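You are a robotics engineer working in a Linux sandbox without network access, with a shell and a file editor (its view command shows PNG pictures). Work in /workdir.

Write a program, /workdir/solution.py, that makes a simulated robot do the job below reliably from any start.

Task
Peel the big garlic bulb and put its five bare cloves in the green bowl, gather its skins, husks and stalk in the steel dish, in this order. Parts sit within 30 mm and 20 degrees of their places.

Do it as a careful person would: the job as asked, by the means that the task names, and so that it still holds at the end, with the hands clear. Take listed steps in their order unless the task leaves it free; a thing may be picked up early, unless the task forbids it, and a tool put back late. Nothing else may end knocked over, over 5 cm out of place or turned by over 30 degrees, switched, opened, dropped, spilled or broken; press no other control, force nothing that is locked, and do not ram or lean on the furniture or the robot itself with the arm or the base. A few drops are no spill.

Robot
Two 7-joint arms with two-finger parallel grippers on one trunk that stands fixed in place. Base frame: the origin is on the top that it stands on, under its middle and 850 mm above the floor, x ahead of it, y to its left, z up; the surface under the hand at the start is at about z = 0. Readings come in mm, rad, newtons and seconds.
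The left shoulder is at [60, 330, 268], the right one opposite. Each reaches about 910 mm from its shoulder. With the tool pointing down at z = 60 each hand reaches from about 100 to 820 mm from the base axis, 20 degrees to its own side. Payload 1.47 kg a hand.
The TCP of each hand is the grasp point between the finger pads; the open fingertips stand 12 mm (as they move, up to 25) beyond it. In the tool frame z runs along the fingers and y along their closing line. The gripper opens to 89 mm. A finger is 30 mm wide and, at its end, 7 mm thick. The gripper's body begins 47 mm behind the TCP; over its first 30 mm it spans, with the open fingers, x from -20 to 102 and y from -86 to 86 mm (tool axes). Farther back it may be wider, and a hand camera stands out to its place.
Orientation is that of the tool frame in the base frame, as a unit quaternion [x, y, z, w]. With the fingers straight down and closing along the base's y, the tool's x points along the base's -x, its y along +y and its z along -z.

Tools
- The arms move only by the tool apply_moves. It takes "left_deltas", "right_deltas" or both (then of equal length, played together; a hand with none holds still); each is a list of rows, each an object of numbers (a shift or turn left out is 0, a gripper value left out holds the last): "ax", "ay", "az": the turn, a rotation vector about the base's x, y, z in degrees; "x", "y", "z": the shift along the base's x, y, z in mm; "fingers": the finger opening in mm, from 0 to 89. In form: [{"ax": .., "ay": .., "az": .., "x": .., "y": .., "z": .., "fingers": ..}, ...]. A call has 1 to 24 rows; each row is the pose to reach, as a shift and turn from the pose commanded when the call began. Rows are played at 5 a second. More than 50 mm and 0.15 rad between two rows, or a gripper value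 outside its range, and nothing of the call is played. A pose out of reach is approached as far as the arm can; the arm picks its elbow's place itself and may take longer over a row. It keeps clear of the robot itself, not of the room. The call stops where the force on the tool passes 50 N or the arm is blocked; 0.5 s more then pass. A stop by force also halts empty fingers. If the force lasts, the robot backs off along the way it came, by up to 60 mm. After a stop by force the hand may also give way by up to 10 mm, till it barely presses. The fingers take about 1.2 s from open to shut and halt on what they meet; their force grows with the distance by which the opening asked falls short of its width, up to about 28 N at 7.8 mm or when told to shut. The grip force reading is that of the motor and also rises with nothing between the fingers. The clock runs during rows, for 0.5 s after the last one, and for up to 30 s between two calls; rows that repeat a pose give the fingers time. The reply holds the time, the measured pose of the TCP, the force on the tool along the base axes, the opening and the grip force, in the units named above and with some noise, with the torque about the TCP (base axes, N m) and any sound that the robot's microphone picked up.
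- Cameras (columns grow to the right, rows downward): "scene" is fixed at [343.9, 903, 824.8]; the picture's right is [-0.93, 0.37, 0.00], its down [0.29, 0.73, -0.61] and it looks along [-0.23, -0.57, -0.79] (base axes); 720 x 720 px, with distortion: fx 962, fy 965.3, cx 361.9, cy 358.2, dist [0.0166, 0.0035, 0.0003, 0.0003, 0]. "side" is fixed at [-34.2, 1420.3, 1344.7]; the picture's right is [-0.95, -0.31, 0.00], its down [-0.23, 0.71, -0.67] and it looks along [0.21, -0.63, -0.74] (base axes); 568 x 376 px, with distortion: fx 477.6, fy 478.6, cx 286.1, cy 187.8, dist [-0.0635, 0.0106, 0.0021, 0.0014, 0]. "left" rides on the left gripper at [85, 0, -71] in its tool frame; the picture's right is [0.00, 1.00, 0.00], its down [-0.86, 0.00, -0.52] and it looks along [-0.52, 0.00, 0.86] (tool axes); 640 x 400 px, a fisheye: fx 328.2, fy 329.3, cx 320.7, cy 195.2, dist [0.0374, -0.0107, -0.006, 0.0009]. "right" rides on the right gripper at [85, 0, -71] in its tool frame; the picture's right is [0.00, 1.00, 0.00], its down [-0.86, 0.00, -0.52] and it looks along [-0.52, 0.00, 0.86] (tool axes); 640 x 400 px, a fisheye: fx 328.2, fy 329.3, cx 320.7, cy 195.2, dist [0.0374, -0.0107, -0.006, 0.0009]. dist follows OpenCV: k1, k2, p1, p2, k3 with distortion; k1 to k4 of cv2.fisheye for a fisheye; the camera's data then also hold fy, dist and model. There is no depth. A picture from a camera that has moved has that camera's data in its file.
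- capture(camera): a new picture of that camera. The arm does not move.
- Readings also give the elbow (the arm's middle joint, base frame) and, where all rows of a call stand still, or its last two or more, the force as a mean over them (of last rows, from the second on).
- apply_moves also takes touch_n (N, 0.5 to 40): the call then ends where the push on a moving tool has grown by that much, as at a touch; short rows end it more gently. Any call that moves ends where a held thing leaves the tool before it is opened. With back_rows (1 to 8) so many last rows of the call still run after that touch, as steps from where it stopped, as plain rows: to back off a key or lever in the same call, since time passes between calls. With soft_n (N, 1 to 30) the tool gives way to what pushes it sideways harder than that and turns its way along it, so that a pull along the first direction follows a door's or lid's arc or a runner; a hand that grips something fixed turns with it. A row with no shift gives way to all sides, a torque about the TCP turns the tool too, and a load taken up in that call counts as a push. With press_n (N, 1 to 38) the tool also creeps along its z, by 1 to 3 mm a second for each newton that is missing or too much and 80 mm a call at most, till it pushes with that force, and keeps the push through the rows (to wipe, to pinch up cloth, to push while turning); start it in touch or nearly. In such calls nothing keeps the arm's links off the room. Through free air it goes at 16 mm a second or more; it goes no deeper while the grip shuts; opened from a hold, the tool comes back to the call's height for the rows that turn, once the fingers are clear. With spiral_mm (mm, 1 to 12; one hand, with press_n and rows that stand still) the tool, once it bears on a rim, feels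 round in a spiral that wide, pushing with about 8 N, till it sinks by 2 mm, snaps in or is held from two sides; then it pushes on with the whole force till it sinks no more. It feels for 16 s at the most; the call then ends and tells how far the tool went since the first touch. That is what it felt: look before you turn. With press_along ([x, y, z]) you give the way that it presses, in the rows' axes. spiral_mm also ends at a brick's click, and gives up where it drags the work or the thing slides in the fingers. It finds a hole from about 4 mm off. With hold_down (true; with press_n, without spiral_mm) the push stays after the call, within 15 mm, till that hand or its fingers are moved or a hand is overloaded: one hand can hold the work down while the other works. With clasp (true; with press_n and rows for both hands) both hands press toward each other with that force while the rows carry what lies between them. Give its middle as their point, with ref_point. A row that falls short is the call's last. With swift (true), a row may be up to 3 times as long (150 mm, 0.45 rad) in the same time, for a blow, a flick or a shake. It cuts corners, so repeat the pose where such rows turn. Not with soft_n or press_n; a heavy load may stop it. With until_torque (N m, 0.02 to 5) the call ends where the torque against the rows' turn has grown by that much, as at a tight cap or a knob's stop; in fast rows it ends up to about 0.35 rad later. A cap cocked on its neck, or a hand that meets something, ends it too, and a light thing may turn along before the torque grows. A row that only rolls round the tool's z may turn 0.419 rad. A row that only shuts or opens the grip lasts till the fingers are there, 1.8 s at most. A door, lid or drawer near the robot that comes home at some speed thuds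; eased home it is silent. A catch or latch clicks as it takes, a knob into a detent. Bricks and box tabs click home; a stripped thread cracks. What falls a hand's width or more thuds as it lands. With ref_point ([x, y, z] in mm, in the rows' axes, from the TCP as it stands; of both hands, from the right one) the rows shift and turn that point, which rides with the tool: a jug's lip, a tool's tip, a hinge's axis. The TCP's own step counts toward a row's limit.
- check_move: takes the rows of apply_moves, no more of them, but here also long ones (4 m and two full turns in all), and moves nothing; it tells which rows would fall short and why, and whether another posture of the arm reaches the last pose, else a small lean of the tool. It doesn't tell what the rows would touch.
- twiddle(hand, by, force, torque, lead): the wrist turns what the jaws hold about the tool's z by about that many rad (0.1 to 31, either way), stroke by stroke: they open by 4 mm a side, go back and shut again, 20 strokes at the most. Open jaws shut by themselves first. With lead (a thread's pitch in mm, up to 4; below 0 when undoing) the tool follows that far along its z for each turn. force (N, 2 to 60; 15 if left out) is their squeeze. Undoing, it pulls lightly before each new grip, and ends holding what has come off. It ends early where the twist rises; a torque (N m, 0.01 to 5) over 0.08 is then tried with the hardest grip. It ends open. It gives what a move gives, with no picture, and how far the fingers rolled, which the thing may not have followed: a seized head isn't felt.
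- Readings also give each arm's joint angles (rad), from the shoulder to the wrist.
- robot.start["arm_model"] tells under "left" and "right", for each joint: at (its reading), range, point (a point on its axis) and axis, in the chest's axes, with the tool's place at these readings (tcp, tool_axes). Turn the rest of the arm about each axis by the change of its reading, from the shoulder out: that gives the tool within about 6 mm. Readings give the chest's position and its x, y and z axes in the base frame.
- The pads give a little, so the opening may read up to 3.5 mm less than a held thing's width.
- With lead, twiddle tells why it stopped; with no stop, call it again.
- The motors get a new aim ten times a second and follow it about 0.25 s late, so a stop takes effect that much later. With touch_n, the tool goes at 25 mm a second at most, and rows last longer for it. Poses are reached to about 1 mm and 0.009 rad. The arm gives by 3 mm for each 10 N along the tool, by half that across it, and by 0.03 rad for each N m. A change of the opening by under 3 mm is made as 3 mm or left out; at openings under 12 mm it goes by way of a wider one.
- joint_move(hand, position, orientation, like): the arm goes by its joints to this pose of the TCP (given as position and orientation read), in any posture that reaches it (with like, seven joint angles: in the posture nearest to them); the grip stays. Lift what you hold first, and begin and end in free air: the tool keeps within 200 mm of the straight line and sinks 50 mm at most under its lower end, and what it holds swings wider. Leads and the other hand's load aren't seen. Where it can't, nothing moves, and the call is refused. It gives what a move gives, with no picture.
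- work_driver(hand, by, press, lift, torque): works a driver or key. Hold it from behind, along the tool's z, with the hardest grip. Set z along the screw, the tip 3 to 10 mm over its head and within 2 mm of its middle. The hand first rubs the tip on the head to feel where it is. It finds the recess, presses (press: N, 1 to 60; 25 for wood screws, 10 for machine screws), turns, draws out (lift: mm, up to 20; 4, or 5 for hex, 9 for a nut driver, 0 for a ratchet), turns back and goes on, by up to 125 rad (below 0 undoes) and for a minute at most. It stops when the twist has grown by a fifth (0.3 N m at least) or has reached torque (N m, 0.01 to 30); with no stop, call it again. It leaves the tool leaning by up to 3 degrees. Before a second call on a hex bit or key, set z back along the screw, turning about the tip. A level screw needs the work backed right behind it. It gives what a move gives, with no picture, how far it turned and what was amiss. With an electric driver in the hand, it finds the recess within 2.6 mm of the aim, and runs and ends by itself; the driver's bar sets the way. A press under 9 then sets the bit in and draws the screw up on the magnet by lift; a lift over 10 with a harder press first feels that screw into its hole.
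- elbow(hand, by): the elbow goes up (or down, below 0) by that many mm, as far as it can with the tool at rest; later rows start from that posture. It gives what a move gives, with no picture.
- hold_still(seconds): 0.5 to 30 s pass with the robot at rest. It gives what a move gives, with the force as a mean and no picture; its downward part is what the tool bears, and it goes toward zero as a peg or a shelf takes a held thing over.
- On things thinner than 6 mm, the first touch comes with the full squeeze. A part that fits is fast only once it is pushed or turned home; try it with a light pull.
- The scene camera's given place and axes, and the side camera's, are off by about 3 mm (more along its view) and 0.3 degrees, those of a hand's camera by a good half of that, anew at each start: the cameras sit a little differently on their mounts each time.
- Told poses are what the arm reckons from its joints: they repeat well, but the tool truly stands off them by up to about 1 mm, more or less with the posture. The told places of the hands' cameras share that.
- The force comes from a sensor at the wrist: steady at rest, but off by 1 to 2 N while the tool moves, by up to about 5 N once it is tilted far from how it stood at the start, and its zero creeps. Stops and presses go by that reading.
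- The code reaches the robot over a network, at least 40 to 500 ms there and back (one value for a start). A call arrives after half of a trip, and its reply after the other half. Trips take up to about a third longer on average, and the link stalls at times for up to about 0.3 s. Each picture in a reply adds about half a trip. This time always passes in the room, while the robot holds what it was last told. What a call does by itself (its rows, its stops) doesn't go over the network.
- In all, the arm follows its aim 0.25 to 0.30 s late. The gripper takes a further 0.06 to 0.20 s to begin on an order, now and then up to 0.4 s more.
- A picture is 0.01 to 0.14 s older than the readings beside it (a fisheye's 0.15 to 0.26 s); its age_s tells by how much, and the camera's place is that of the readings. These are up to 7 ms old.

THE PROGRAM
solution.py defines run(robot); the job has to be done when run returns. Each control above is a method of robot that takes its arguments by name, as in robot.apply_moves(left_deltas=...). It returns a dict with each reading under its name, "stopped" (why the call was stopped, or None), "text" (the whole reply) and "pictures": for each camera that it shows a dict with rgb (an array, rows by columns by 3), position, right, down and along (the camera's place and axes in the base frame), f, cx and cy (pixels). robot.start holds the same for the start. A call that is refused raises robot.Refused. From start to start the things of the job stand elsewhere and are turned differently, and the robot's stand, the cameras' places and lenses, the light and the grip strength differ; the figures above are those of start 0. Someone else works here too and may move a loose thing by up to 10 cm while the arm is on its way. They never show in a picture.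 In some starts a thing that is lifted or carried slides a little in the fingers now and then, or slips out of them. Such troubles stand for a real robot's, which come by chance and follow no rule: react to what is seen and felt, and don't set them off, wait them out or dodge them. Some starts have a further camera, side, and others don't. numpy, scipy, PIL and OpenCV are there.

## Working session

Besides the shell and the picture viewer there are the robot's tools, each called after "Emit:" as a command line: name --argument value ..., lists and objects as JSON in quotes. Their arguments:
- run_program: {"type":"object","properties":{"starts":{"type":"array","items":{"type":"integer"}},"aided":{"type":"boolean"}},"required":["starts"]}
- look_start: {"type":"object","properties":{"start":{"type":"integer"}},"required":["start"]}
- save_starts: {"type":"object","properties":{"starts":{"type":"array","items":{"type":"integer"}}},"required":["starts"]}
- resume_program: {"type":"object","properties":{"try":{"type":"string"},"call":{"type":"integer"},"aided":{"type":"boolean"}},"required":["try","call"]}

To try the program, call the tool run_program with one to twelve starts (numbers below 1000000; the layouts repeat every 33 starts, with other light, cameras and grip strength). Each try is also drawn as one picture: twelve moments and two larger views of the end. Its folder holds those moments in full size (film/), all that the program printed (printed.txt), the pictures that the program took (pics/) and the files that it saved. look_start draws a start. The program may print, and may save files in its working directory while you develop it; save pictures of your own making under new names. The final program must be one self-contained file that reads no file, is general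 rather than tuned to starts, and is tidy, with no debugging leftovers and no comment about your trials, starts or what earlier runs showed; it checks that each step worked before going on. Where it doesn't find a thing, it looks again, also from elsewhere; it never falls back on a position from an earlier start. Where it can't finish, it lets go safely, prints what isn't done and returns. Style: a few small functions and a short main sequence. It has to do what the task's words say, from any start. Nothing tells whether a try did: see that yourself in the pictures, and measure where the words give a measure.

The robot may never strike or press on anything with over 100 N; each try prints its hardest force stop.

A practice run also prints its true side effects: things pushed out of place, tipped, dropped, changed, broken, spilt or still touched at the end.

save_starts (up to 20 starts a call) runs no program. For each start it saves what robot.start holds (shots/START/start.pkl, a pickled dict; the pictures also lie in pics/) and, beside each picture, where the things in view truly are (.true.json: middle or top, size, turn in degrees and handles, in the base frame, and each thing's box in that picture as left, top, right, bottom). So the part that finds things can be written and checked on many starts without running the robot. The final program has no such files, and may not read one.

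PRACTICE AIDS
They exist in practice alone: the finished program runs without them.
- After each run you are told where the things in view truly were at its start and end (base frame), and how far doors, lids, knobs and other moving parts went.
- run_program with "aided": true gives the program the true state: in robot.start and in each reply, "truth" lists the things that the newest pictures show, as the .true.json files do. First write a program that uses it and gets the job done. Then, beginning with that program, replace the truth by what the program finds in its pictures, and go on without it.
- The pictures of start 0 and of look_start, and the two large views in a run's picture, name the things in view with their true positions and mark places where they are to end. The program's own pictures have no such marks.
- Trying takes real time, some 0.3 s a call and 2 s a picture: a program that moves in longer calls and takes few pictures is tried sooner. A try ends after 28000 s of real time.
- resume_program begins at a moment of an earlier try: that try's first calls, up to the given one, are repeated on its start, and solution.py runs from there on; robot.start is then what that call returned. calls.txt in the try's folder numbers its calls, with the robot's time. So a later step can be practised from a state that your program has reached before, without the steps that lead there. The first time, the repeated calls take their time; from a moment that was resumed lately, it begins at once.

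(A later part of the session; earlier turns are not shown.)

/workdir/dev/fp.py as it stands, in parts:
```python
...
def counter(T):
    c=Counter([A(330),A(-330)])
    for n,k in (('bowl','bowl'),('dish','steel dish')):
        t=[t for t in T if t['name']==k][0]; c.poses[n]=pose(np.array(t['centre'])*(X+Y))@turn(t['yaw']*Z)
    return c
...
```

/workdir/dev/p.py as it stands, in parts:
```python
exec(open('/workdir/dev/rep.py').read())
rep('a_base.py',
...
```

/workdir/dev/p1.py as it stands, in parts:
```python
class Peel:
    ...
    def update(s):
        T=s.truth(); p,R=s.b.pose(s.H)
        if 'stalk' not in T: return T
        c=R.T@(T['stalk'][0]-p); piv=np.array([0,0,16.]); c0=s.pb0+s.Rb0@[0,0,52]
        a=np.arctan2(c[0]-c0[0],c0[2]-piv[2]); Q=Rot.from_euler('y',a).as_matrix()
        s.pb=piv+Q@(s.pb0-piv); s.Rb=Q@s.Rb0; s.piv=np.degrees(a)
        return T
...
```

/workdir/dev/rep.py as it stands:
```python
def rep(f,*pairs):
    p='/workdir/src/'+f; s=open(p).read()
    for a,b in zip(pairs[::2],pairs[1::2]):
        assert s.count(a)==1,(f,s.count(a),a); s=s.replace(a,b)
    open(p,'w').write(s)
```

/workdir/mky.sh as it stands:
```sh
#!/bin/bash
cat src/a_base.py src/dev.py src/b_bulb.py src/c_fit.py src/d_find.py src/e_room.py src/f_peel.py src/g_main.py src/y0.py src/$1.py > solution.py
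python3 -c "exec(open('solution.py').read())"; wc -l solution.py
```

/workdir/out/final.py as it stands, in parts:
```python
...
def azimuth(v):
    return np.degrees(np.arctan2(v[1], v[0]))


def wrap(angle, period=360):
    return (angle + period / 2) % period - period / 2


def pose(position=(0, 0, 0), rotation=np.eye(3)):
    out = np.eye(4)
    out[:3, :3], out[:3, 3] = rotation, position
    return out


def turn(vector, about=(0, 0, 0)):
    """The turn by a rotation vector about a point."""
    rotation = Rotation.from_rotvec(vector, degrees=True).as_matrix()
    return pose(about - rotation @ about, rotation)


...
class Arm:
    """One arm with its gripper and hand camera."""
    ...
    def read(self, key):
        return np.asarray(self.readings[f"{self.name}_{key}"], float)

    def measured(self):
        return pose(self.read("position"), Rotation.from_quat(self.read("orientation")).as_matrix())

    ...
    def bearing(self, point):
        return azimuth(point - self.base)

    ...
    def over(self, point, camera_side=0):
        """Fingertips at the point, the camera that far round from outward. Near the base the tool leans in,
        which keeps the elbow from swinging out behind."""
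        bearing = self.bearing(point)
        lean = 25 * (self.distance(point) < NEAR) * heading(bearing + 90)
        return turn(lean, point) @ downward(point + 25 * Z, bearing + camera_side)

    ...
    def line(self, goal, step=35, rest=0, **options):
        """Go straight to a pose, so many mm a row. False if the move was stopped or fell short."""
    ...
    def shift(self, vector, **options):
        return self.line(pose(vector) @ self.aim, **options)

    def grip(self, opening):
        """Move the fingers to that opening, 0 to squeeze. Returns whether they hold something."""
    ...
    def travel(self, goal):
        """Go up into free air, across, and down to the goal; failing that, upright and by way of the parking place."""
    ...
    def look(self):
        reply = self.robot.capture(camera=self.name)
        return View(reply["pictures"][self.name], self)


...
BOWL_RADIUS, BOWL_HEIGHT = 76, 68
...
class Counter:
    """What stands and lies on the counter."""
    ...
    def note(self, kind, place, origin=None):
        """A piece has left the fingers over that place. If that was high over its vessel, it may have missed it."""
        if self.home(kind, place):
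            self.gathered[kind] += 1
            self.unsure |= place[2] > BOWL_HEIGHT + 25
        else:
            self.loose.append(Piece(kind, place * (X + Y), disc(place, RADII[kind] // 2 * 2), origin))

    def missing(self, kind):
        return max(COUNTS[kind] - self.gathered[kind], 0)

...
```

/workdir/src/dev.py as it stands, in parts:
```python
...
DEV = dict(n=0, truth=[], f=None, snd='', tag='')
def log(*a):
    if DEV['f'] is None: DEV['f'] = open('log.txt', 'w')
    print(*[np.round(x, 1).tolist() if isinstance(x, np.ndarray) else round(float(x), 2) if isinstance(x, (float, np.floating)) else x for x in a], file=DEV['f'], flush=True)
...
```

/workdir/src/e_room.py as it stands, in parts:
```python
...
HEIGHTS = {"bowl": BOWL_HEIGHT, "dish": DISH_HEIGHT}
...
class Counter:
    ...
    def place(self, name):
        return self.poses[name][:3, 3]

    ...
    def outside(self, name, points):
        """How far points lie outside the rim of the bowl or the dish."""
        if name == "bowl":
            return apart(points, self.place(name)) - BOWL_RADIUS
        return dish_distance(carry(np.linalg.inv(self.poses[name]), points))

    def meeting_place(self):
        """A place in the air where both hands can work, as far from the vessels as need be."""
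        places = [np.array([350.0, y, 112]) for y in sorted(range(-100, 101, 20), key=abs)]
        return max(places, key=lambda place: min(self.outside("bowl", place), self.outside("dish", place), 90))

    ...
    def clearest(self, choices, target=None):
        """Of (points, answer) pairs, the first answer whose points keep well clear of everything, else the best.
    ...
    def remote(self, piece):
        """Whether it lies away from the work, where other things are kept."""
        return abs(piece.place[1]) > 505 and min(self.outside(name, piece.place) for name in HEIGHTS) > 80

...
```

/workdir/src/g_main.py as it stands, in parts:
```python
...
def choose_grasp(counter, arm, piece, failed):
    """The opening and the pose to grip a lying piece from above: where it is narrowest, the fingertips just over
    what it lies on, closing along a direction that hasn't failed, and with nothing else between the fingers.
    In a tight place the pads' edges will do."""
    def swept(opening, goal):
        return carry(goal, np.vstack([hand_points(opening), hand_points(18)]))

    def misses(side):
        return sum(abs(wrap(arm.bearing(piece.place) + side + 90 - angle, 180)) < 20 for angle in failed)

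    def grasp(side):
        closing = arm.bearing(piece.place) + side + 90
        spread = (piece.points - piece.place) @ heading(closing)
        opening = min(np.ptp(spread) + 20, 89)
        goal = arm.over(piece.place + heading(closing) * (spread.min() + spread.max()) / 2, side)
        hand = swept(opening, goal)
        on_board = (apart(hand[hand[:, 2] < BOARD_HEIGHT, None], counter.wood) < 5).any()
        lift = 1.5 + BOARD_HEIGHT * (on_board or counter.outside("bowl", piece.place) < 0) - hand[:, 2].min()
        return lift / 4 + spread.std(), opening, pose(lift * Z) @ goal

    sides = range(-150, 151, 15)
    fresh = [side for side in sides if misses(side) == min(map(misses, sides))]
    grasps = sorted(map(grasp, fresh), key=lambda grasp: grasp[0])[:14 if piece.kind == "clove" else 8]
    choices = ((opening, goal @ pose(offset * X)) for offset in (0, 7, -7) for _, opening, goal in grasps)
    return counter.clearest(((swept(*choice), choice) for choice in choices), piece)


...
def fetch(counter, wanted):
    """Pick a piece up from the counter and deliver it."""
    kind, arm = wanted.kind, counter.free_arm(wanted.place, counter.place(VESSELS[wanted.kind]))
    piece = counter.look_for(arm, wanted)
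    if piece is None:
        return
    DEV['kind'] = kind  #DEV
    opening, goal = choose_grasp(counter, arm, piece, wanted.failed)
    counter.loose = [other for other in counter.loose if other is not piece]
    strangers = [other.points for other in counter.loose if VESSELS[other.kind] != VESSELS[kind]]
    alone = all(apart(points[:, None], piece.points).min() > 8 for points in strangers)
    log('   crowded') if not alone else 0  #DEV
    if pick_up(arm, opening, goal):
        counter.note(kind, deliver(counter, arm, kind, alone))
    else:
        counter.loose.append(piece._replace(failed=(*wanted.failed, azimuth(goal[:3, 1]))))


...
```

View /workdir/runs/129_start16518/film.png

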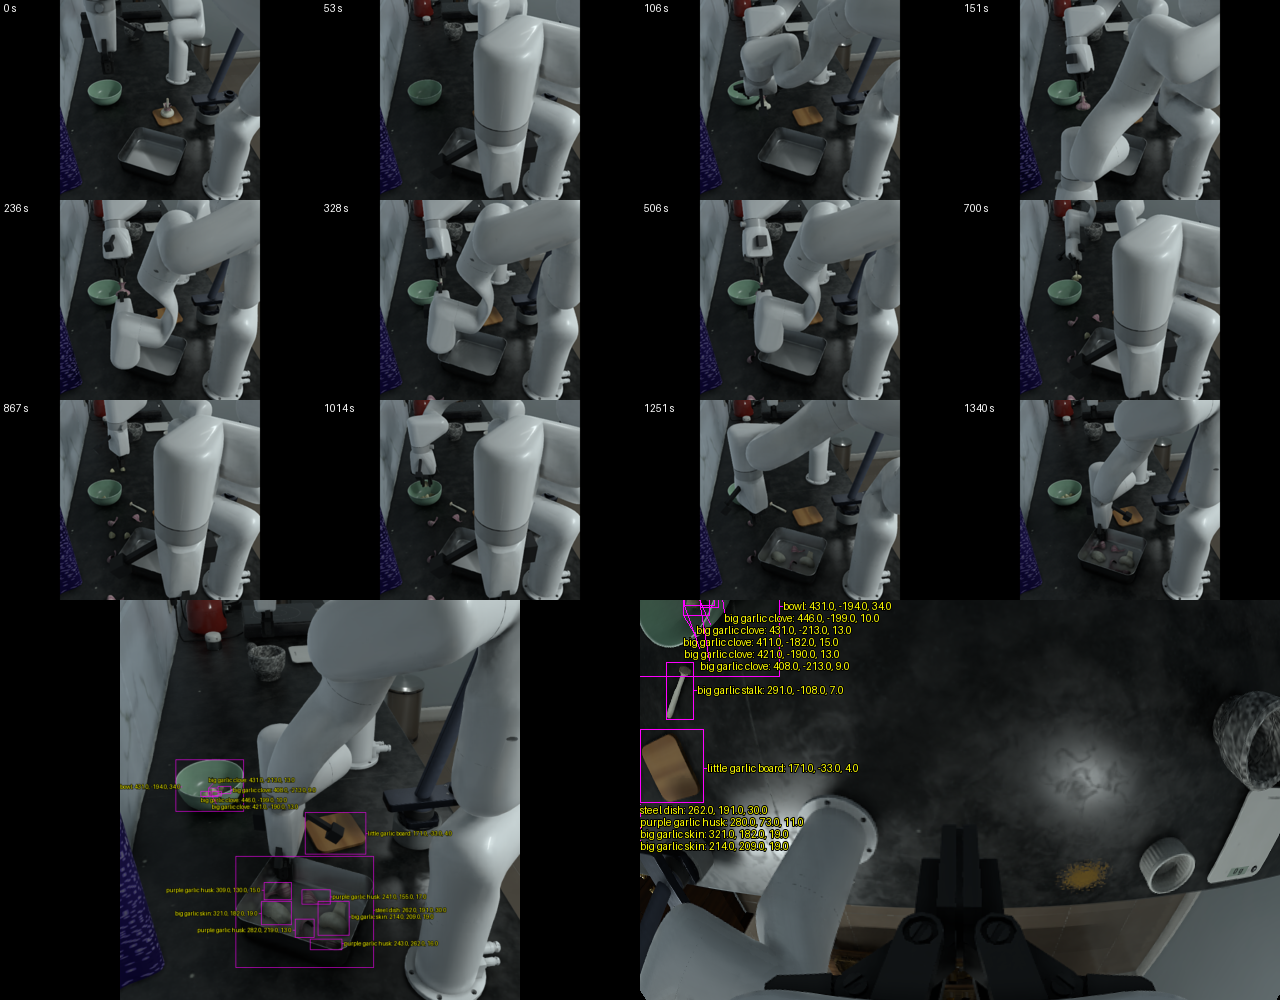

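```bash
cd /workdir; cat mky.sh; cat src/y0.py | head -30; cat src/y19.py; python3 - <<'E'
exec(open('/workdir/dev/rep.py').read())
rep('e_room.py','''    def meeting_place(self):''','''    def room(self, place):
        return min(self.outside(name, place) for name in HEIGHTS)

    def walled(self, points, place):
        """Whether any of the points reach into a vessel that this place is not in."""
        return any(self.outside(name, points[points[:, 2] < height + 3]).min() < 1
                   for name, height in HEIGHTS.items() if self.outside(name, place) > -15)

    def meeting_place(self):''')
rep('e_room.py','min(self.outside("bowl", place), self.outside("dish", place), 90))','min(self.room(place), 90))')
rep('e_room.py','and min(self.outside(name, piece.place) for name in HEIGHTS) > 80','and self.room(piece.place) > 80')
rep('g_main.py','''    In a tight place the pads' edges will do."""''','''    In a tight place the pads' edges will do. None if a vessel leaves no room."""''')
rep('g_main.py','''    return counter.clearest(((swept(*choice), choice) for choice in choices), piece)
''','''    free = [(swept(*choice), choice) for choice in choices if not counter.walled(swept(*choice), piece.place)]
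    return counter.clearest(free, piece) if free else None


def draw_out(counter, arm, piece):
    """Draw a piece away from the vessel that it lies against, under the fingertips. Returns where it should lie."""
    way = max(map(heading, range(0, 360, 5)), key=lambda way: counter.room(piece.place + 35 * way))
    start = piece.place + max(19 - counter.room(piece.place), 0) * way
    goal = arm.over(start + 3 * Z, wrap(azimuth(way) - arm.bearing(start), 180))
    arm.grip(8)
    arm.travel(pose((BOWL_HEIGHT + 5) * Z) @ goal)
    arm.line(goal, step=4, touch_n=1.5)
    log('   draw out', piece.place[:2], counter.room(piece.place), way[:2], arm.measured()[:3, 3], arm.read('contact_force'))  #DEV
    if arm.aim[2, 3] < goal[2, 3] + 40:
        arm.shift(35 * way, step=5)
    log('     to', arm.measured()[:3, 3], arm.read('contact_force'))  #DEV
    arm.shift(70 * Z)
    return piece.place + 20 * way
''')
rep('g_main.py','''    opening, goal = choose_grasp(counter, arm, piece, wanted.failed)
    counter.loose = [other for other in counter.loose if other is not piece]
''','''    grasp = choose_grasp(counter, arm, piece, wanted.failed)
    counter.loose = [other for other in counter.loose if other is not piece]
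    if grasp is None:
        counter.loose.append(piece._replace(place=draw_out(counter, arm, piece), failed=(*wanted.failed, np.nan)))
        return
    opening, goal = grasp
''')
E
```

```text
#!/bin/bash
cat src/a_base.py src/dev.py src/b_bulb.py src/c_fit.py src/d_find.py src/e_room.py src/f_peel.py src/g_main.py src/y0.py src/$1.py > solution.py
python3 -c "exec(open('solution.py').read())"; wc -l solution.py
def state(bulb):
    inv = np.linalg.inv(bulb.frame()); out = ''
    for k in ('skin', 'husk', 'clove'):
        o = []
        for t in truth(k):
            if 'big' not in t['name'] and k != 'husk': continue
            d = carry(inv, t['centre'])
            if np.hypot(*d[:2]) < 26 and 15 < d[2] < 45: o.append('%d' % (azimuth(d) % 360) + ('^' if d[2] > {'husk': 39.3, 'clove': 27.5, 'skin': 99}[k] else ''))
            elif t['centre'][2] > 50: o.append('H')
        if k != 'skin' or o: out += ' %s:%s' % (k[0], ','.join(sorted(o)))
    return out
def setup(robot):
    readings = dict(robot.start); counter = Counter([Arm(robot, n, readings) for n in ("left", "right")])
    T = {t['name']: t for t in robot.start['truth']}
    for arm in sorted(counter.arms, key=lambda arm: -arm.side * arm.aim[1, 3]): arm.park()
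    if any(n not in T for n in ('big garlic stalk', 'bowl', 'steel dish')):
        for arm in counter.arms:
            arm.travel(downward([350, 200 * arm.side, 330], 0)); arm.look(); T.update({t['name']: t for t in DEV['truth']}); arm.park()
    for n, m in (('bulb', 'big garlic stalk'), ('bowl', 'bowl'), ('dish', 'steel dish')):
        counter.poses[n] = pose(np.array(T[m]['centre']) * (1, 1, 0)) @ turn(T[m]['yaw'] * Z)
    hand = min(counter.arms, key=lambda a: a.distance(counter.place('bulb'))); standing = counter.poses['bulb']; hand.grip(36)
    counter.boards.append(standing[:3, 3]); near = hand.distance(standing[:3, 3]) < NEAR
    goal = hand.over(carry(standing, 78 * Z)); hand.travel(pose(35 * Z) @ goal); hand.line(goal, step=8, rest=1); hand.grip(0)
    bulb = Bulb(counter, hand, standing); hand.shift(60 * Z, step=15)
    if near: bulb.regrip(103)
    bulb.calibrate(); P = bulb.puller; i = 0
    for angle in SKINS: pull_off(bulb, 'skin', angle)
    return bulb
def drop(bulb, kind, angle):
    P = bulb.puller; bulb.left[kind].remove(angle); i = DEV['i'] = DEV.get('i', 0) + 1
WRONG = ['skin', 'husk']; real_put_in = put_in
def put_in(counter, arm, kind):
    if kind in WRONG:
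        WRONG.remove(kind); real_put_in(counter, arm, 'clove'); log('WRONG', kind); return np.array([330., -160, 0])
    return real_put_in(counter, arm, kind)
def run(robot):
    counter, d = restore(robot, '121_start6632', 140, 32)
    counter.gathered['clove'] = 5
    for k, p in [('skin', [400.0, -480.0]), ('skin', [400.0, -170.0]), ('husk', [370.0, -100.0]), ('husk', [345, -85]), ('stalk', [260.0, 14.0]), ('husk', [393.0, -23.0]), ('husk', [254.0, -42.0])]:
        counter.note(k, np.r_[p, 0])
    try: gather(counter, ["clove", "skin", "husk", "stalk"])
    except GiveUp as e: log('GIVEUP', e)
    log('DONE', counter.gathered, counter.arms[0].readings['clock'], 'elbow', DEV['elbow'])
```

```bash
cd /workdir; python3 - <<'E'
exec(open('/workdir/dev/rep.py').read())
rep('g_main.py','''under the fingertips. Returns where it should lie."""''','''under the fingertips. Returns which way."""''')
rep('g_main.py','    return piece.place + 20 * way\n','    return way\n')
rep('g_main.py','''        counter.loose.append(piece._replace(place=draw_out(counter, arm, piece), failed=(*wanted.failed, np.nan)))
''','''        way = draw_out(counter, arm, piece)
        counter.loose.append(piece._replace(place=piece.place + 20 * way, failed=(*wanted.failed, azimuth(way))))
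''')
E
cat > src/y20.py <<'E'
def run(robot):
    readings = dict(robot.start); counter = Counter([Arm(robot, n, readings) for n in ("left", "right")])
    counter.arms[0].shift(100 * Z)
    counter.poses = dict(bowl=pose([431, -194, 0]), dish=pose([262, 191, 0]) @ turn(-31 * Z), bulb=pose([171, -33, 0]))
    counter.boards = [counter.place('bulb')]
    counter.gathered.update(clove=5, skin=2, husk=4)
    counter.note('husk', np.array([280., 73, 0]))
    for _ in range(4):
        if counter.missing('husk'):
            fetch(counter, next(p for p in counter.loose if p.kind == 'husk'))
            counter.arms[0].look(); log([(t['name'][-5:], t['centre'], t['yaw']) for t in DEV['truth'] if t['name'][-4:] in ('dish', 'husk')])
E
./mky.sh y20
```

```text
1545 solution.py
```

Emit:
resume_program --try "128_start16518" --call 858 --aided true

```text
start 16518: the program ran to its end; ended at 1406 s after 48 calls; force stops 0; side effects: none; picture: runs/130_start16518/film.png
truly, at the start (base frame, mm): bowl middle [431.0, -194.0, 34.0], turned -60.0 degrees; big garlic clove middle [175.0, -17.0, 26.0], turned -79.0 degrees; big garlic clove middle [155.0, -23.0, 26.0], turned -79.0 degrees; big garlic clove middle [160.0, -47.0, 26.0], turned -79.0 degrees; steel dish middle [262.0, 194.0, 30.0], turned -30.0 degrees; purple garlic husk middle [181.0, -47.0, 38.0], turned -79.0 degrees; purple garlic husk middle [187.0, -30.0, 38.0], turned -79.0 degrees; purple garlic husk middle [175.0, -16.0, 38.0], turned -79.0 degrees; purple garlic husk middle [154.0, -23.0, 38.0], turned -79.0 degrees; purple garlic husk middle [159.0, -48.0, 38.0], turned -79.0 degrees; big garlic skin middle [174.0, -48.0, 32.0], turned -79.0 degrees; big garlic skin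 middle [168.0, -17.0, 32.0], turned -79.0 degrees; big garlic stalk middle [171.0, -33.0, 52.0], turned -79.0 degrees; little garlic board middle [171.0, -33.0, 4.0], turned -79.0 degrees
truly, at the end (base frame, mm): bowl middle [431.0, -194.0, 34.0], turned -60.0 degrees; big garlic clove middle [446.0, -199.0, 10.0], turned -28.0 degrees; big garlic clove middle [431.0, -213.0, 13.0], turned 10.0 degrees; big garlic clove middle [411.0, -182.0, 15.0], turned 52.0 degrees; big garlic clove middle [421.0, -190.0, 13.0], turned -141.0 degrees; big garlic clove middle [408.0, -213.0, 9.0], turned -38.0 degrees; steel dish middle [260.0, 193.0, 30.0], turned -32.0 degrees; purple garlic husk middle [306.0, 132.0, 15.0], turned 105.0 degrees; purple garlic husk middle [280.0, 222.0, 13.0], turned 108.0 degrees; purple garlic husk middle [192.0, 178.0, 12.0], turned 59.0 degrees; purple garlic husk middle [239.0, 157.0, 17.0], turned 82.0 degrees; purple garlic husk middle [242.0, 265.0, 16.0], turned 61.0 degrees; big garlic skin middle [319.0, 184.0, 19.0], turned 54.0 degrees; big garlic skin middle [212.0, 212.0, 19.0], turned 52.0 degrees; big garlic stalk middle [291.0, -108.0, 7.0], turned -136.0 degrees; little garlic board middle [171.0, -33.0, 4.0], turned -79.0 degrees
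```

```bash
cd /workdir; cp out/final_v1.py solution.py; cat runs/130_*/log.txt | cut -c1-300
```

```text
  look 2 husk [280.0, 73.0] husk [11, -8] [404, 25, 17] ( husk 13)
   draw out [290.8, 65.0] 9.79 [-0.2, -1.0] [289.6, 55.5, 84.9] [-0.6, 0.4, 1.1]
     to [289.6, 55.5, 84.9] [-0.6, 0.4, 1.1]
[(' dish', [262.0, 191.0, 30.0], -31.0), (' husk', [309.0, 130.0, 15.0], 106.0), (' husk', [282.0, 219.0, 13.0], 109.0), (' husk', [280.0, 73.0, 11.0], -137.0), (' husk', [241.0, 155.0, 17.0], 82.0), (' husk', [243.0, 262.0, 16.0], 61.0)]
  look 5 husk [287.0, 45.0] husk [3, 21] [380, 23, 17] ( husk 13)
   draw out [290.7, 65.9] 8.91 [-0.3, -1.0] [288.2, 56.1, 84.6] [-0.5, 1.0, 1.3]
     to [288.2, 56.1, 84.6] [-0.5, 1.0, 1.3]
[(' dish', [262.0, 191.0, 30.0], -31.0), (' husk', [309.0, 130.0, 15.0], 106.0), (' husk', [282.0, 219.0, 13.0], 109.0), (' husk', [280.0, 73.0, 11.0], -137.0), (' husk', [241.0, 155.0, 17.0], 82.0), (' husk', [243.0, 262.0, 16.0], 61.0)]
  look 8 husk [285.0, 47.0] husk [6, 19] [368, 22, 17] ( husk 13)
pick husk left open 43 clear 2 z 26.8 gap 29.6
   put True 12.31 [206.3, 180.2, 67.6] 1402.6
[(' dish', [260.0, 193.0, 30.0], -32.0), (' husk', [306.0, 132.0, 15.0], 105.0), (' husk', [280.0, 222.0, 13.0], 108.0), (' husk', [192.0, 178.0, 12.0], 59.0), (' husk', [239.0, 157.0, 17.0], 82.0), (' husk', [242.0, 265.0, 16.0], 61.0)]
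```

```bash
cd /workdir && md5sum solution.py out/final_v1.py && wc -l solution.py src/* && ls runs | tail -20 && cat mkfinal.sh mkf.sh mky.sh
```

```text
7f7ce7bfd177d4c81c505d3de9f559f2  solution.py
7f7ce7bfd177d4c81c505d3de9f559f2  out/final_v1.py
  1344 solution.py
   265 src/a_base.py
    32 src/b_bulb.py
    83 src/c_fit.py
   211 src/d_find.py
    53 src/dev.py
   248 src/e_room.py
   382 src/f_peel.py
   212 src/g_main.py
   103 src/j1.py
    65 src/j2.py
    22 src/k1.py
    13 src/poses.py
    16 src/x1.py
    19 src/x2.py
    11 src/x3.py
    29 src/x4.py
    20 src/x5.py
    25 src/x6.py
    16 src/x7.py
    33 src/xq.py
    78 src/xs.py
    48 src/y0.py
    46 src/y1.py
    27 src/y10.py
     5 src/y11.py
    34 src/y12.py
    13 src/y13.py
     8 src/y14.py
    15 src/y15.py
    17 src/y16.py
     7 src/y17.py
    19 src/y18.py
    13 src/y19.py
    11 src/y2.py
    11 src/y20.py
    17 src/y3.py
    30 src/y4.py
    24 src/y5.py
    32 src/y6.py
    44 src/y7.py
    34 src/y8.py
    50 src/y9.py
  3785 total
127_start13216
127_start13219
127_start13222
127_start13225
127_start13228
127_start13231
128_start13225
128_start16503
128_start16505
128_start16506
128_start16508
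128_start16511
128_start16512
128_start16514
128_start16518
128_start16526
128_start16529
128_start16532
129_start16518
130_start16518
#!/bin/bash
python3 - <<'PY'
import re
parts=[]
for n in "a_base b_bulb c_fit d_find e_room f_peel g_main".split():
    lines=[]
    for l in open(f'/workdir/src/{n}.py').read().split('\n'):
        if l.rstrip().endswith('#DEV'): continue
        lines.append(l.replace('#FINAL ',''))
    parts.append('\n'.join(lines).strip('\n'))
open('/workdir/out/final.py','w').write('\n\n\n'.join(parts)+'\n')
PY
python3 -c "exec(open('/workdir/out/final.py').read())"; wc -l /workdir/out/final.py
grep -n "DEV\|log(\|heard()\|dev_\|truth" /workdir/out/final.py
python3 -m pyflakes /workdir/out/final.py 2>&1 | head
#!/bin/bash
cat src/a_base.py src/dev.py src/b_bulb.py src/c_fit.py src/d_find.py src/e_room.py src/f_peel.py src/g_main.py > solution.py
python3 -c "exec(open('solution.py').read())"; wc -l solution.py
#!/bin/bash
cat src/a_base.py src/dev.py src/b_bulb.py src/c_fit.py src/d_find.py src/e_room.py src/f_peel.py src/g_main.py src/y0.py src/$1.py > solution.py
python3 -c "exec(open('solution.py').read())"; wc -l solution.py
```

```bash
cd /workdir && diff -r out/src_ctx15a src
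```

```text
diff -r out/src_ctx15a/e_room.py src/e_room.py
121a122,129
>     def room(self, place):
>         return min(self.outside(name, place) for name in HEIGHTS)
> 
>     def walled(self, points, place):
>         """Whether any of the points reach into a vessel that this place is not in."""
>         return any(self.outside(name, points[points[:, 2] < height + 3]).min() < 1
>                    for name, height in HEIGHTS.items() if self.outside(name, place) > -15)
> 
125c133
<         return max(places, key=lambda place: min(self.outside("bowl", place), self.outside("dish", place), 90))
---
>         return max(places, key=lambda place: min(self.room(place), 90))
180c188
<         return abs(piece.place[1]) > 505 and min(self.outside(name, piece.place) for name in HEIGHTS) > 80
---
>         return abs(piece.place[1]) > 505 and self.room(piece.place) > 80
diff -r out/src_ctx15a/g_main.py src/g_main.py
9c9
<     In a tight place the pads' edges will do."""
---
>     In a tight place the pads' edges will do. None if a vessel leaves no room."""
30c30,47
<     return counter.clearest(((swept(*choice), choice) for choice in choices), piece)
---
>     free = [(swept(*choice), choice) for choice in choices if not counter.walled(swept(*choice), piece.place)]
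>     return counter.clearest(free, piece) if free else None
> 
> 
> def draw_out(counter, arm, piece):
>     """Draw a piece away from the vessel that it lies against, under the fingertips. Returns which way."""
>     way = max(map(heading, range(0, 360, 5)), key=lambda way: counter.room(piece.place + 35 * way))
>     start = piece.place + max(19 - counter.room(piece.place), 0) * way
>     goal = arm.over(start + 3 * Z, wrap(azimuth(way) - arm.bearing(start), 180))
>     arm.grip(8)
>     arm.travel(pose((BOWL_HEIGHT + 5) * Z) @ goal)
>     arm.line(goal, step=4, touch_n=1.5)
>     log('   draw out', piece.place[:2], counter.room(piece.place), way[:2], arm.measured()[:3, 3], arm.read('contact_force'))  #DEV
>     if arm.aim[2, 3] < goal[2, 3] + 40:
>         arm.shift(35 * way, step=5)
>     log('     to', arm.measured()[:3, 3], arm.read('contact_force'))  #DEV
>     arm.shift(70 * Z)
>     return way
123c140
<     opening, goal = choose_grasp(counter, arm, piece, wanted.failed)
---
>     grasp = choose_grasp(counter, arm, piece, wanted.failed)
124a142,146
>     if grasp is None:
>         way = draw_out(counter, arm, piece)
>         counter.loose.append(piece._replace(place=piece.place + 20 * way, failed=(*wanted.failed, azimuth(way))))
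>         return
>     opening, goal = grasp
Only in src: y20.py
```

```bash
cd /workdir && cat src/g_main.py src/e_room.py
```

```text
# ---------------------------------------------------------------- gathering

DISH_SPOTS = [(-45, 0, 0), (45, 0, 0), (0, -35, 0), (0, 35, 0), (-50, 35, 0), (50, -35, 0), (50, 35, 0), (-10, -10, 0)]


def choose_grasp(counter, arm, piece, failed):
    """The opening and the pose to grip a lying piece from above: where it is narrowest, the fingertips just over
    what it lies on, closing along a direction that hasn't failed, and with nothing else between the fingers.
    In a tight place the pads' edges will do. None if a vessel leaves no room."""
    def swept(opening, goal):
        return carry(goal, np.vstack([hand_points(opening), hand_points(18)]))

    def misses(side):
        return sum(abs(wrap(arm.bearing(piece.place) + side + 90 - angle, 180)) < 20 for angle in failed)

    def grasp(side):
        closing = arm.bearing(piece.place) + side + 90
        spread = (piece.points - piece.place) @ heading(closing)
        opening = min(np.ptp(spread) + 20, 89)
        goal = arm.over(piece.place + heading(closing) * (spread.min() + spread.max()) / 2, side)
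        hand = swept(opening, goal)
        on_board = (apart(hand[hand[:, 2] < BOARD_HEIGHT, None], counter.wood) < 5).any()
        lift = 1.5 + BOARD_HEIGHT * (on_board or counter.outside("bowl", piece.place) < 0) - hand[:, 2].min()
        return lift / 4 + spread.std(), opening, pose(lift * Z) @ goal

    sides = range(-150, 151, 15)
    fresh = [side for side in sides if misses(side) == min(map(misses, sides))]
    grasps = sorted(map(grasp, fresh), key=lambda grasp: grasp[0])[:14 if piece.kind == "clove" else 8]
    choices = ((opening, goal @ pose(offset * X)) for offset in (0, 7, -7) for _, opening, goal in grasps)
    free = [(swept(*choice), choice) for choice in choices if not counter.walled(swept(*choice), piece.place)]
    return counter.clearest(free, piece) if free else None


def draw_out(counter, arm, piece):
    """Draw a piece away from the vessel that it lies against, under the fingertips. Returns which way."""
    way = max(map(heading, range(0, 360, 5)), key=lambda way: counter.room(piece.place + 35 * way))
    start = piece.place + max(19 - counter.room(piece.place), 0) * way
    goal = arm.over(start + 3 * Z, wrap(azimuth(way) - arm.bearing(start), 180))
    arm.grip(8)
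    arm.travel(pose((BOWL_HEIGHT + 5) * Z) @ goal)
    arm.line(goal, step=4, touch_n=1.5)
    log('   draw out', piece.place[:2], counter.room(piece.place), way[:2], arm.measured()[:3, 3], arm.read('contact_force'))  #DEV
    if arm.aim[2, 3] < goal[2, 3] + 40:
        arm.shift(35 * way, step=5)
    log('     to', arm.measured()[:3, 3], arm.read('contact_force'))  #DEV
    arm.shift(70 * Z)
    return way


def pick_up(arm, opening, goal):
    arm.grip(opening)
    arm.travel(pose(35 * Z) @ goal)
    landed = arm.line(goal, step=5, touch_n=3) or arm.aim[2, 3] < goal[2, 3] + 10 and arm.shift(2 * Z, rest=1)
    DEV['t'] = 'pick %s %s open %.0f clear %.0f z %.1f' % (DEV['kind'], arm.name, opening, DEV['gap'], arm.measured()[2, 3])  #DEV
    if landed and arm.grip(0) and arm.shift(20 * Z, step=8, rest=1) and arm.holds():
        log(DEV['t'], 'gap', arm.gap())  #DEV
        arm.shift(40 * Z)
        return True
    log(DEV['t'], 'FAILED gap', arm.gap(), heard())  #DEV
    arm.grip(opening)
    arm.shift(40 * Z)
    return False


def release(arm, goal):
    """Let the held piece down to that pose and go up again. Returns where it left the fingers, or None if it clings."""
    arm.travel(pose(35 * Z) @ goal)
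    if arm.holds():
        arm.line(goal, step=5, touch_n=2)
    place = arm.read("position") if arm.holds() else arm.lost_at
    log('   put', arm.holds(), DEV['gap'], arm.measured()[:3, 3], arm.readings['clock'])  #DEV
    arm.grip(arm.gap() + 14)
    arm.shift(60 * Z)
    return None if arm.grip(0) else place


def put_in(counter, arm, kind):
    """Release the held piece in its vessel, just above what is already there."""
    vessel = VESSELS[kind]
    counter.locate(arm, vessel)
    number = sum(counter.gathered[other] for other in VESSELS if VESSELS[other] == vessel)
    spot = np.array(DISH_SPOTS[number % len(DISH_SPOTS)]) if vessel == "dish" else 12 * heading(144 * number)
    points = np.vstack([hand_points(arm.gap() + 14), block((-RADII[kind] - 12, -10, 0), (RADII[kind] + 12, 10, 22))])
    goals = (arm.over(carry(counter.poses[vessel], share * spot + 45 * Z), side)
             for share in (1, 0.6, 0) for side in (0, 30, -30, 60, -60, 90, -90, 130, -130))
    return release(arm, counter.clearest((carry(goal, points), goal) for goal in goals))


def put_down(counter, arm, kind):
    """Release the held piece on a free spot of the counter that the other arm reaches."""
    spots = counter.spots(kind, arm, arm.read("position"),
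                          lambda spot: all(hand.distance(spot) < FAR - 40 for hand in counter.arms))
    goals = (arm.over(spot + 4 * Z, side) for spot in spots for side in (0, 90, -90))
    return release(arm, counter.clearest((carry(goal, hand_points(arm.gap() + 14)), goal) for goal in goals))


def pluck(counter, arm):
    """Take a piece that clings to a finger with the other hand, which reaches in between the fingers.
    Returns the hand that has it now."""
    other = counter.other(arm)
    offered = pose(counter.meeting_place() + 20 * Z) @ turn(-45 * arm.side * X) @ downward(0 * Z, 90 * arm.side)
    across = pose(carry(offered, 8 * Z)) @ turn(-45 * other.side * X) @ downward(12 * Z, 0)
    arm.grip(max(arm.gap(), 26) + 20)
    arm.travel(offered)
    other.grip(56)
    other.travel(across @ pose(-70 * Z))
    other.line(across, step=8, rest=1, touch_n=4)
    DEV['tag'] = 'pluck'; arm.look(); other.look()  #DEV
    other.grip(0)
    for back in (35, 50, 70):
        arm.line(offered @ pose(-back * Z), step=4)
    other.travel(across @ pose(-70 * Z))
    empty, full = (other, arm) if arm.grip(0) else (arm, other)
    log('   pluck', arm.gap(), other.gap(), heard())  #DEV
    empty.park()
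    return full


def deliver(counter, arm, kind, alone):
    """Take the held piece to its vessel. It goes to a free spot first if the other arm has to do that, or if it
    may not be alone in the fingers. Returns where it left them."""
    for _ in range(5):
        if not arm.holds():
            return arm.lost_at
        direct = alone and arm.distance(counter.place(VESSELS[kind])) < FAR
        place = (put_in if direct else put_down)(counter, arm, kind)
        if place is not None:
            return place
        arm = pluck(counter, arm)
    raise GiveUp(f"a {kind} clings to a finger")


def fetch(counter, wanted):
    """Pick a piece up from the counter and deliver it."""
    kind, arm = wanted.kind, counter.free_arm(wanted.place, counter.place(VESSELS[wanted.kind]))
    piece = counter.look_for(arm, wanted)
    if piece is None:
        return
    DEV['kind'] = kind  #DEV
    grasp = choose_grasp(counter, arm, piece, wanted.failed)
    counter.loose = [other for other in counter.loose if other is not piece]
    if grasp is None:
        way = draw_out(counter, arm, piece)
        counter.loose.append(piece._replace(place=piece.place + 20 * way, failed=(*wanted.failed, azimuth(way))))
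        return
    opening, goal = grasp
    strangers = [other.points for other in counter.loose if VESSELS[other.kind] != VESSELS[kind]]
    alone = all(apart(points[:, None], piece.points).min() > 8 for points in strangers)
    log('   crowded') if not alone else 0  #DEV
    if pick_up(arm, opening, goal):
        counter.note(kind, deliver(counter, arm, kind, alone))
    else:
        counter.loose.append(piece._replace(failed=(*wanted.failed, azimuth(goal[:3, 1]))))


def gather(counter, kinds):
    """Fetch all pieces of these kinds, till a survey shows none left; comb the counter for any that may be astray."""
    def lying():
        return [piece for piece in counter.loose if piece.kind in kinds and not counter.home(piece.kind, piece.place)
                and len(piece.failed) < (12 if counter.missing(piece.kind) else 0 if counter.remote(piece) else 2)]

    def rank(piece):
        return counter.remote(piece), piece.kind != "clove", len(piece.failed), kinds.index(piece.kind)

    for _ in range(6):
        for _ in range(25):
            if lying():
                fetch(counter, min(lying(), key=rank))
        counter.take_stock()
        if not lying() and (counter.unsure or any(map(counter.missing, kinds))):
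            counter.comb(max(reversed(kinds), key=counter.missing), lying)
        if not lying():
            return


def let_go(counter, arm):
    """Set down whatever the hand holds, and get it out of the way."""
    with suppress(GiveUp, arm.robot.Refused):
        if arm.holds():
            spot = counter.spots("bulb", arm, arm.read("position"))[0]
            arm.travel(arm.over(spot + 120 * Z))
            arm.line(arm.over(spot + 3 * Z), step=5, touch_n=2)
            arm.grip(arm.gap() + 20)
        arm.park()


def run(robot):
    readings = dict(robot.start)
    counter = Counter([Arm(robot, name, readings) for name in ("left", "right")])
    try:
        about = counter.strays(counter.search("bulb", "bowl", "dish"), WHOLE)
        counter.foreign = [piece for piece in about if apart(piece.place, counter.place("bulb")) > 60]
        log('foreign', [(p.kind, np.round(p.place[:2]).tolist()) for p in counter.foreign])  #DEV
        bulb = take_bulb(counter)
        bulb.regrip(103)
        bulb.calibrate()
        strip(bulb, "skin", pull_off)
        strip(bulb, "husk", pull_off)
        bulb.regrip(82)
        bulb.sight()
        strip(bulb, "clove", press_off)
        lay_stalk(bulb)
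        gather(counter, ["clove"])
        gather(counter, ["clove", "skin", "husk", "stalk"])
        log('DONE', readings['clock'], 'elbow', DEV['elbow'])  #DEV
    except (GiveUp, robot.Refused) as reason:
        log('GIVEUP', reason, readings['clock'])  #DEV
        print(f"Not done: {reason}.")
        for arm in sorted(counter.arms, key=Arm.holds):
            let_go(counter, arm)
    for kind in filter(counter.missing, COUNTS):
        print(f"Not known to be in the {VESSELS[kind]}: {counter.missing(kind)} {kind}(s).")
# ---------------------------------------------------------------- the counter and the room on it

FINDERS = {"bulb": find_bulb, "bowl": find_bowl, "dish": find_dish}
COUNTS = {"clove": 5, "skin": 2, "husk": 5, "stalk": 1}
VESSELS = {"clove": "bowl", "skin": "dish", "husk": "dish", "stalk": "dish"}
HEIGHTS = {"bowl": BOWL_HEIGHT, "dish": DISH_HEIGHT}
RADII = {"clove": 20, "skin": 33, "husk": 25, "stalk": 44, "bulb": 32}
VANTAGES = ([(350, 400, 330), (350, 130, 330)], [(290, 560, 380), (370, 260, 400)], [(220, 620, 300), (330, 60, 280)])
WHOLE = patch(260 * X, 330, 760)


def block(low, high):
    return np.mgrid[tuple(slice(a, b, 1j * ((b - a) // 10 + 2)) for a, b in zip(low, high))].reshape(3, -1).T


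def hand_points(opening):
    """Points that fill the fingers, the gripper's body and its camera, in the tool's frame."""
    half, tip = opening / 2, tip_reach(opening)
    finger = np.vstack([block((-15, half, tip - 11), (15, half + 7, tip)),
                        block((-15, half, -22), (15, half + 14, tip - 11)),
                        block((-15, half, -47), (15, half + 45, -22))])
    return np.vstack([finger, finger * (1, -1, 1), block((-22, -52, -125), (22, 52, -47)),
                      block((-56, -30, -122), (-32, 30, -85)), block((22, -22, -102), (108, 22, -68))])


def disc(centre, radius):
    return patch(centre, radius, radius)[ring(0, radius)]


def apart(a, b):
    return np.linalg.norm((a - b)[..., :2], axis=-1)


def alike(a, b, within=25):
    return a.kind == b.kind and apart(a.place, b.place) < within


def views_over(arm, place):
    """Look at a place from above, from one side after another or from as near to that as the arm gets.
    Yields the views so far, from the second on."""
    views = []
    for side in (60, -60, -150, 150):
        with suppress(GiveUp):
            arm.travel(aloft(arm.over(place * (X + Y), side) @ pose(-175 * Z)))
        views.append(arm.look())
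        if len(views) > 1:
            yield views


class Counter:
    """What stands and lies on the counter."""

    def __init__(self, arms):
        self.arms = arms
        self.poses, self.boards, self.loose, self.foreign = {}, [], [], []
        self.wood = np.zeros((0, 3))
        self.gathered, self.unsure = dict.fromkeys(VESSELS, 0), False

    def place(self, name):
        return self.poses[name][:3, 3]

    def nearest(self, place):
        return min(self.arms, key=lambda arm: arm.distance(place))

    def other(self, arm):
        return self.arms[arm is self.arms[0]]

    def free_arm(self, place, toward=None):
        """The arm nearest to a place, with the other one out of its way. Where both reach it well, the one
        nearest to where the thing is to go."""
        shared = toward is not None and all(NEAR < arm.distance(place) < FAR for arm in self.arms)
        arm, other = sorted(self.arms, key=lambda arm: arm.distance(toward if shared else place))
        other.park()
        return arm

    def survey(self, vantages):
        views = []
        for arm in sorted(self.arms, key=lambda arm: -arm.side * arm.aim[1, 3]):
            arm.park()
        for arm in self.arms:
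            for x, y, z in vantages:
                arm.travel(downward([x, y * arm.side, z], 0) @ turn(5 * Y))
                views.append(arm.look())
            arm.park()
        return views

    def search(self, *names):
        """Find these things anywhere, from other vantages if need be. Returns the views that showed them."""
        DEV['tag'] = 'survey'  #DEV
        for vantages in VANTAGES:
            views = self.survey(vantages)
            found = {name: FINDERS[name](views, WHOLE) for name in names}
            log('search', {k: None if v is None else np.round(v[:2, 3]).tolist() for k, v in found.items()})  #DEV
            if all(frame is not None for frame in found.values()):
                self.poses.update(found)
                return views
        raise GiveUp("the " + " and the ".join(name for name in names if found[name] is None) + " can't be seen")

    def locate(self, arm, name):
        """Find a thing again from right above, following it if it has been moved. Returns the views."""
        for _ in range(4):
            DEV['tag'] = name  #DEV
            last = self.place(name)
            for views in views_over(arm, last):
                found = FINDERS[name](views, patch(last, 240, 240))
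                dev_found(name, found, last)  #DEV
                if found is not None:
                    self.poses[name] = found
                    break
            else:
                self.search(name)
            if found is not None and apart(found[:3, 3], last) < 25:
                return views
        raise GiveUp(f"the {name} doesn't stay in one place")

    def outside(self, name, points):
        """How far points lie outside the rim of the bowl or the dish."""
        if name == "bowl":
            return apart(points, self.place(name)) - BOWL_RADIUS
        return dish_distance(carry(np.linalg.inv(self.poses[name]), points))

    def room(self, place):
        return min(self.outside(name, place) for name in HEIGHTS)

    def walled(self, points, place):
        """Whether any of the points reach into a vessel that this place is not in."""
        return any(self.outside(name, points[points[:, 2] < height + 3]).min() < 1
                   for name, height in HEIGHTS.items() if self.outside(name, place) > -15)

    def meeting_place(self):
        """A place in the air where both hands can work, as far from the vessels as need be."""
        places = [np.array([350.0, y, 112]) for y in sorted(range(-100, 101, 20), key=abs)]
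        return max(places, key=lambda place: min(self.room(place), 90))

    def spots(self, kind, arm, toward, usable=lambda spot: True):
        """Places where that arm can put such a thing down: the roomy ones first, and of those the nearest to a point.
        Places from which it would take both arms to get it to its vessel count as less roomy."""
        spots = np.array([(x, y, 0.0) for y in range(-480, 481, 10) for x in range(160, 401, 10)])
        spots = spots[np.argsort(apart(spots, np.array(toward)))]
        reach = [apart(spots, other.base) > NEAR + 30 for other in self.arms] + [apart(spots, arm.base) < FAR - 20]
        spots = np.array(list(filter(usable, spots[np.all(reach, axis=0)])))
        room = [self.outside(name, spots) - 22 for name in HEIGHTS]
        room += [apart(spots, board) - BOARD_RADIUS for board in self.boards]
        room += [apart(spots, piece.place) - RADII[piece.kind] for piece in self.loose + self.foreign]
        room = np.minimum(np.min(room, axis=0) - RADII[kind], 18)
        if kind in VESSELS:
            room -= 15 * (apart(spots, self.nearest(self.place(VESSELS[kind])).base) > FAR - 20)
        return spots[np.argsort(-room, kind="stable")][:max((room > 0).sum(), 50)]

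    def clearest(self, choices, target=None):
        """Of (points, answer) pairs, the first answer whose points keep well clear of everything, else the best.
        A piece to be gripped is no obstacle, nor is the board that it may lie on."""
        rims = {name: patch(self.place(name), 130, 130) for name in HEIGHTS}
        things = [(rims[name][abs(self.outside(name, rims[name])) < 1], HEIGHTS[name]) for name in HEIGHTS]
        things += [(disc(board, BOARD_RADIUS), BOARD_HEIGHT) for board in self.boards if target is None]
        things += [(piece.points, 28) for piece in self.loose + self.foreign if piece is not target]
        tree = spatial.cKDTree(np.vstack([points + z * Z for points, height in things for z in range(height, 0, -10)]))
        best = -np.inf, None
        for points, answer in choices:
            low = points[points[:, 2] < 90]
            gap = min(tree.query(low, distance_upper_bound=20)[0].min(initial=20),
                      (FRONT + 135 - points[:, 0].max()) / 2,
                      *(apart(points, arm.base).min() - 80 for arm in self.arms))
            best = max(best, (gap, answer), key=lambda pair: pair[0])
            if gap > 10:
                break
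        DEV['gap'] = best[0]  #DEV
        if best[1] is None:
            raise GiveUp("there is no room within reach")
        return best[1]

    def home(self, kind, place):
        return self.outside(VESSELS[kind], place) < -15

    def note(self, kind, place, origin=None):
        """A piece has left the fingers over that place. If that was high over its vessel, it may have missed it."""
        if self.home(kind, place):
            self.gathered[kind] += 1
            self.unsure |= place[2] > BOWL_HEIGHT + 25
        else:
            self.loose.append(Piece(kind, place * (X + Y), disc(place, RADII[kind] // 2 * 2), origin))

    def missing(self, kind):
        return max(COUNTS[kind] - self.gathered[kind], 0)

    def remote(self, piece):
        """Whether it lies away from the work, where other things are kept."""
        return abs(piece.place[1]) > 505 and self.room(piece.place) > 80

    def record(self, seen):
        """Note pieces that have been seen, in place of those that were thought to lie there."""
        seen = [new._replace(failed=next((old.failed for old in self.loose if alike(old, new)), ())) for new in seen]
        self.loose = [old for old in self.loose if not any(alike(old, new) for new in seen)] + seen

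    def hides(self, view, grid, into_bowl):
        """The places of a grid that the vessels hide from that view."""
        sight = (view.origin - grid) / view.origin[2]
        over = {name: np.array([self.outside(name, grid + share * HEIGHTS[name] * sight) < 0 for share in (0, 0.5, 1)])
                for name in HEIGHTS}
        return (over["bowl"] | over["dish"]).any(0) & ~(over["bowl"].all(0) & into_bowl)

    def strays(self, views, grid, into_bowl=False):
        """The pieces that the views show on the counter, or also in the bowl, and that were not there at the start."""
        return [piece for piece in find_pieces(views, grid, [self.hides(view, grid, into_bowl) for view in views])
                if 0 < piece.place[0] < 480 and self.nearest(piece.place).distance(piece.place) > 80
                and apart(piece.place, 0) > 130 and all(apart(piece.place, other.place) > 30 for other in self.foreign)]

    def look_for(self, arm, wanted):
        """Look closely where a piece should lie and note what lies about. Returns it, if it is there."""
        DEV['tag'] = 'piece'  #DEV
        grid = patch(wanted.place, 140, 140)
        self.loose = [piece for piece in self.loose if apart(piece.place, wanted.place) > 30]
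        for views in views_over(arm, wanted.place):
            seen = self.strays(views, grid, self.outside("bowl", wanted.place) < 0)
            seen.sort(key=lambda piece: (piece.kind != wanted.kind, apart(piece.place, wanted.place)))
            if seen and alike(seen[0], wanted, 30):
                dev_pieces(wanted, seen)  #DEV
                self.record(seen[1:] + [whole_skin(views, seen[0].place) if wanted.kind == "skin" else seen[0]])
                self.wood = grid[ndimage.binary_opening(plan(views, grid + BOARD_HEIGHT * Z, wooden) > 0.4, ring(0, 6))]
                return self.loose[-1]
            self.record(seen)
        dev_pieces(wanted, seen)  #DEV
        return None

    def take_stock(self):
        """Survey the counter, and look closely at whatever lies there unaccounted for."""
        DEV['tag'] = 'stock'  #DEV
        views = self.survey(VANTAGES[0])
        for name in HEIGHTS:
            found = FINDERS[name](views, patch(self.place(name), 240, 240))
            if found is None or apart(found[:3, 3], self.place(name)) > 25:
                log('   stock: vessel', name, None if found is None else found[:2, 3])  #DEV
                self.locate(self.free_arm(self.place(name)), name)
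        for piece in (piece for some in (views, views[:2], views[2:]) for piece in self.strays(some, WHOLE)):
            if not self.remote(piece) and not any(alike(piece, other) for other in self.loose):
                self.look_for(self.free_arm(piece.place), piece)
        log('stock', [(p.kind, np.round(p.place[:2]).tolist()) for p in self.loose], self.gathered)  #DEV

    def comb(self, kind, found):
        """Look into the bowl, then all over the counter from that kind's vessel outward, till something is found."""
        vessel = self.place(VESSELS[kind])
        places = [np.array([x, y, 0.0]) for x in (190, 370) for y in range(-450, 451, 180)]
        places.sort(key=lambda place: (self.nearest(place) is not self.nearest(vessel), apart(place, vessel)))
        for place in [self.place("bowl")] + places:
            self.look_for(self.free_arm(place), Piece(kind, place, None))
            if found():
                return
        self.unsure = False
```

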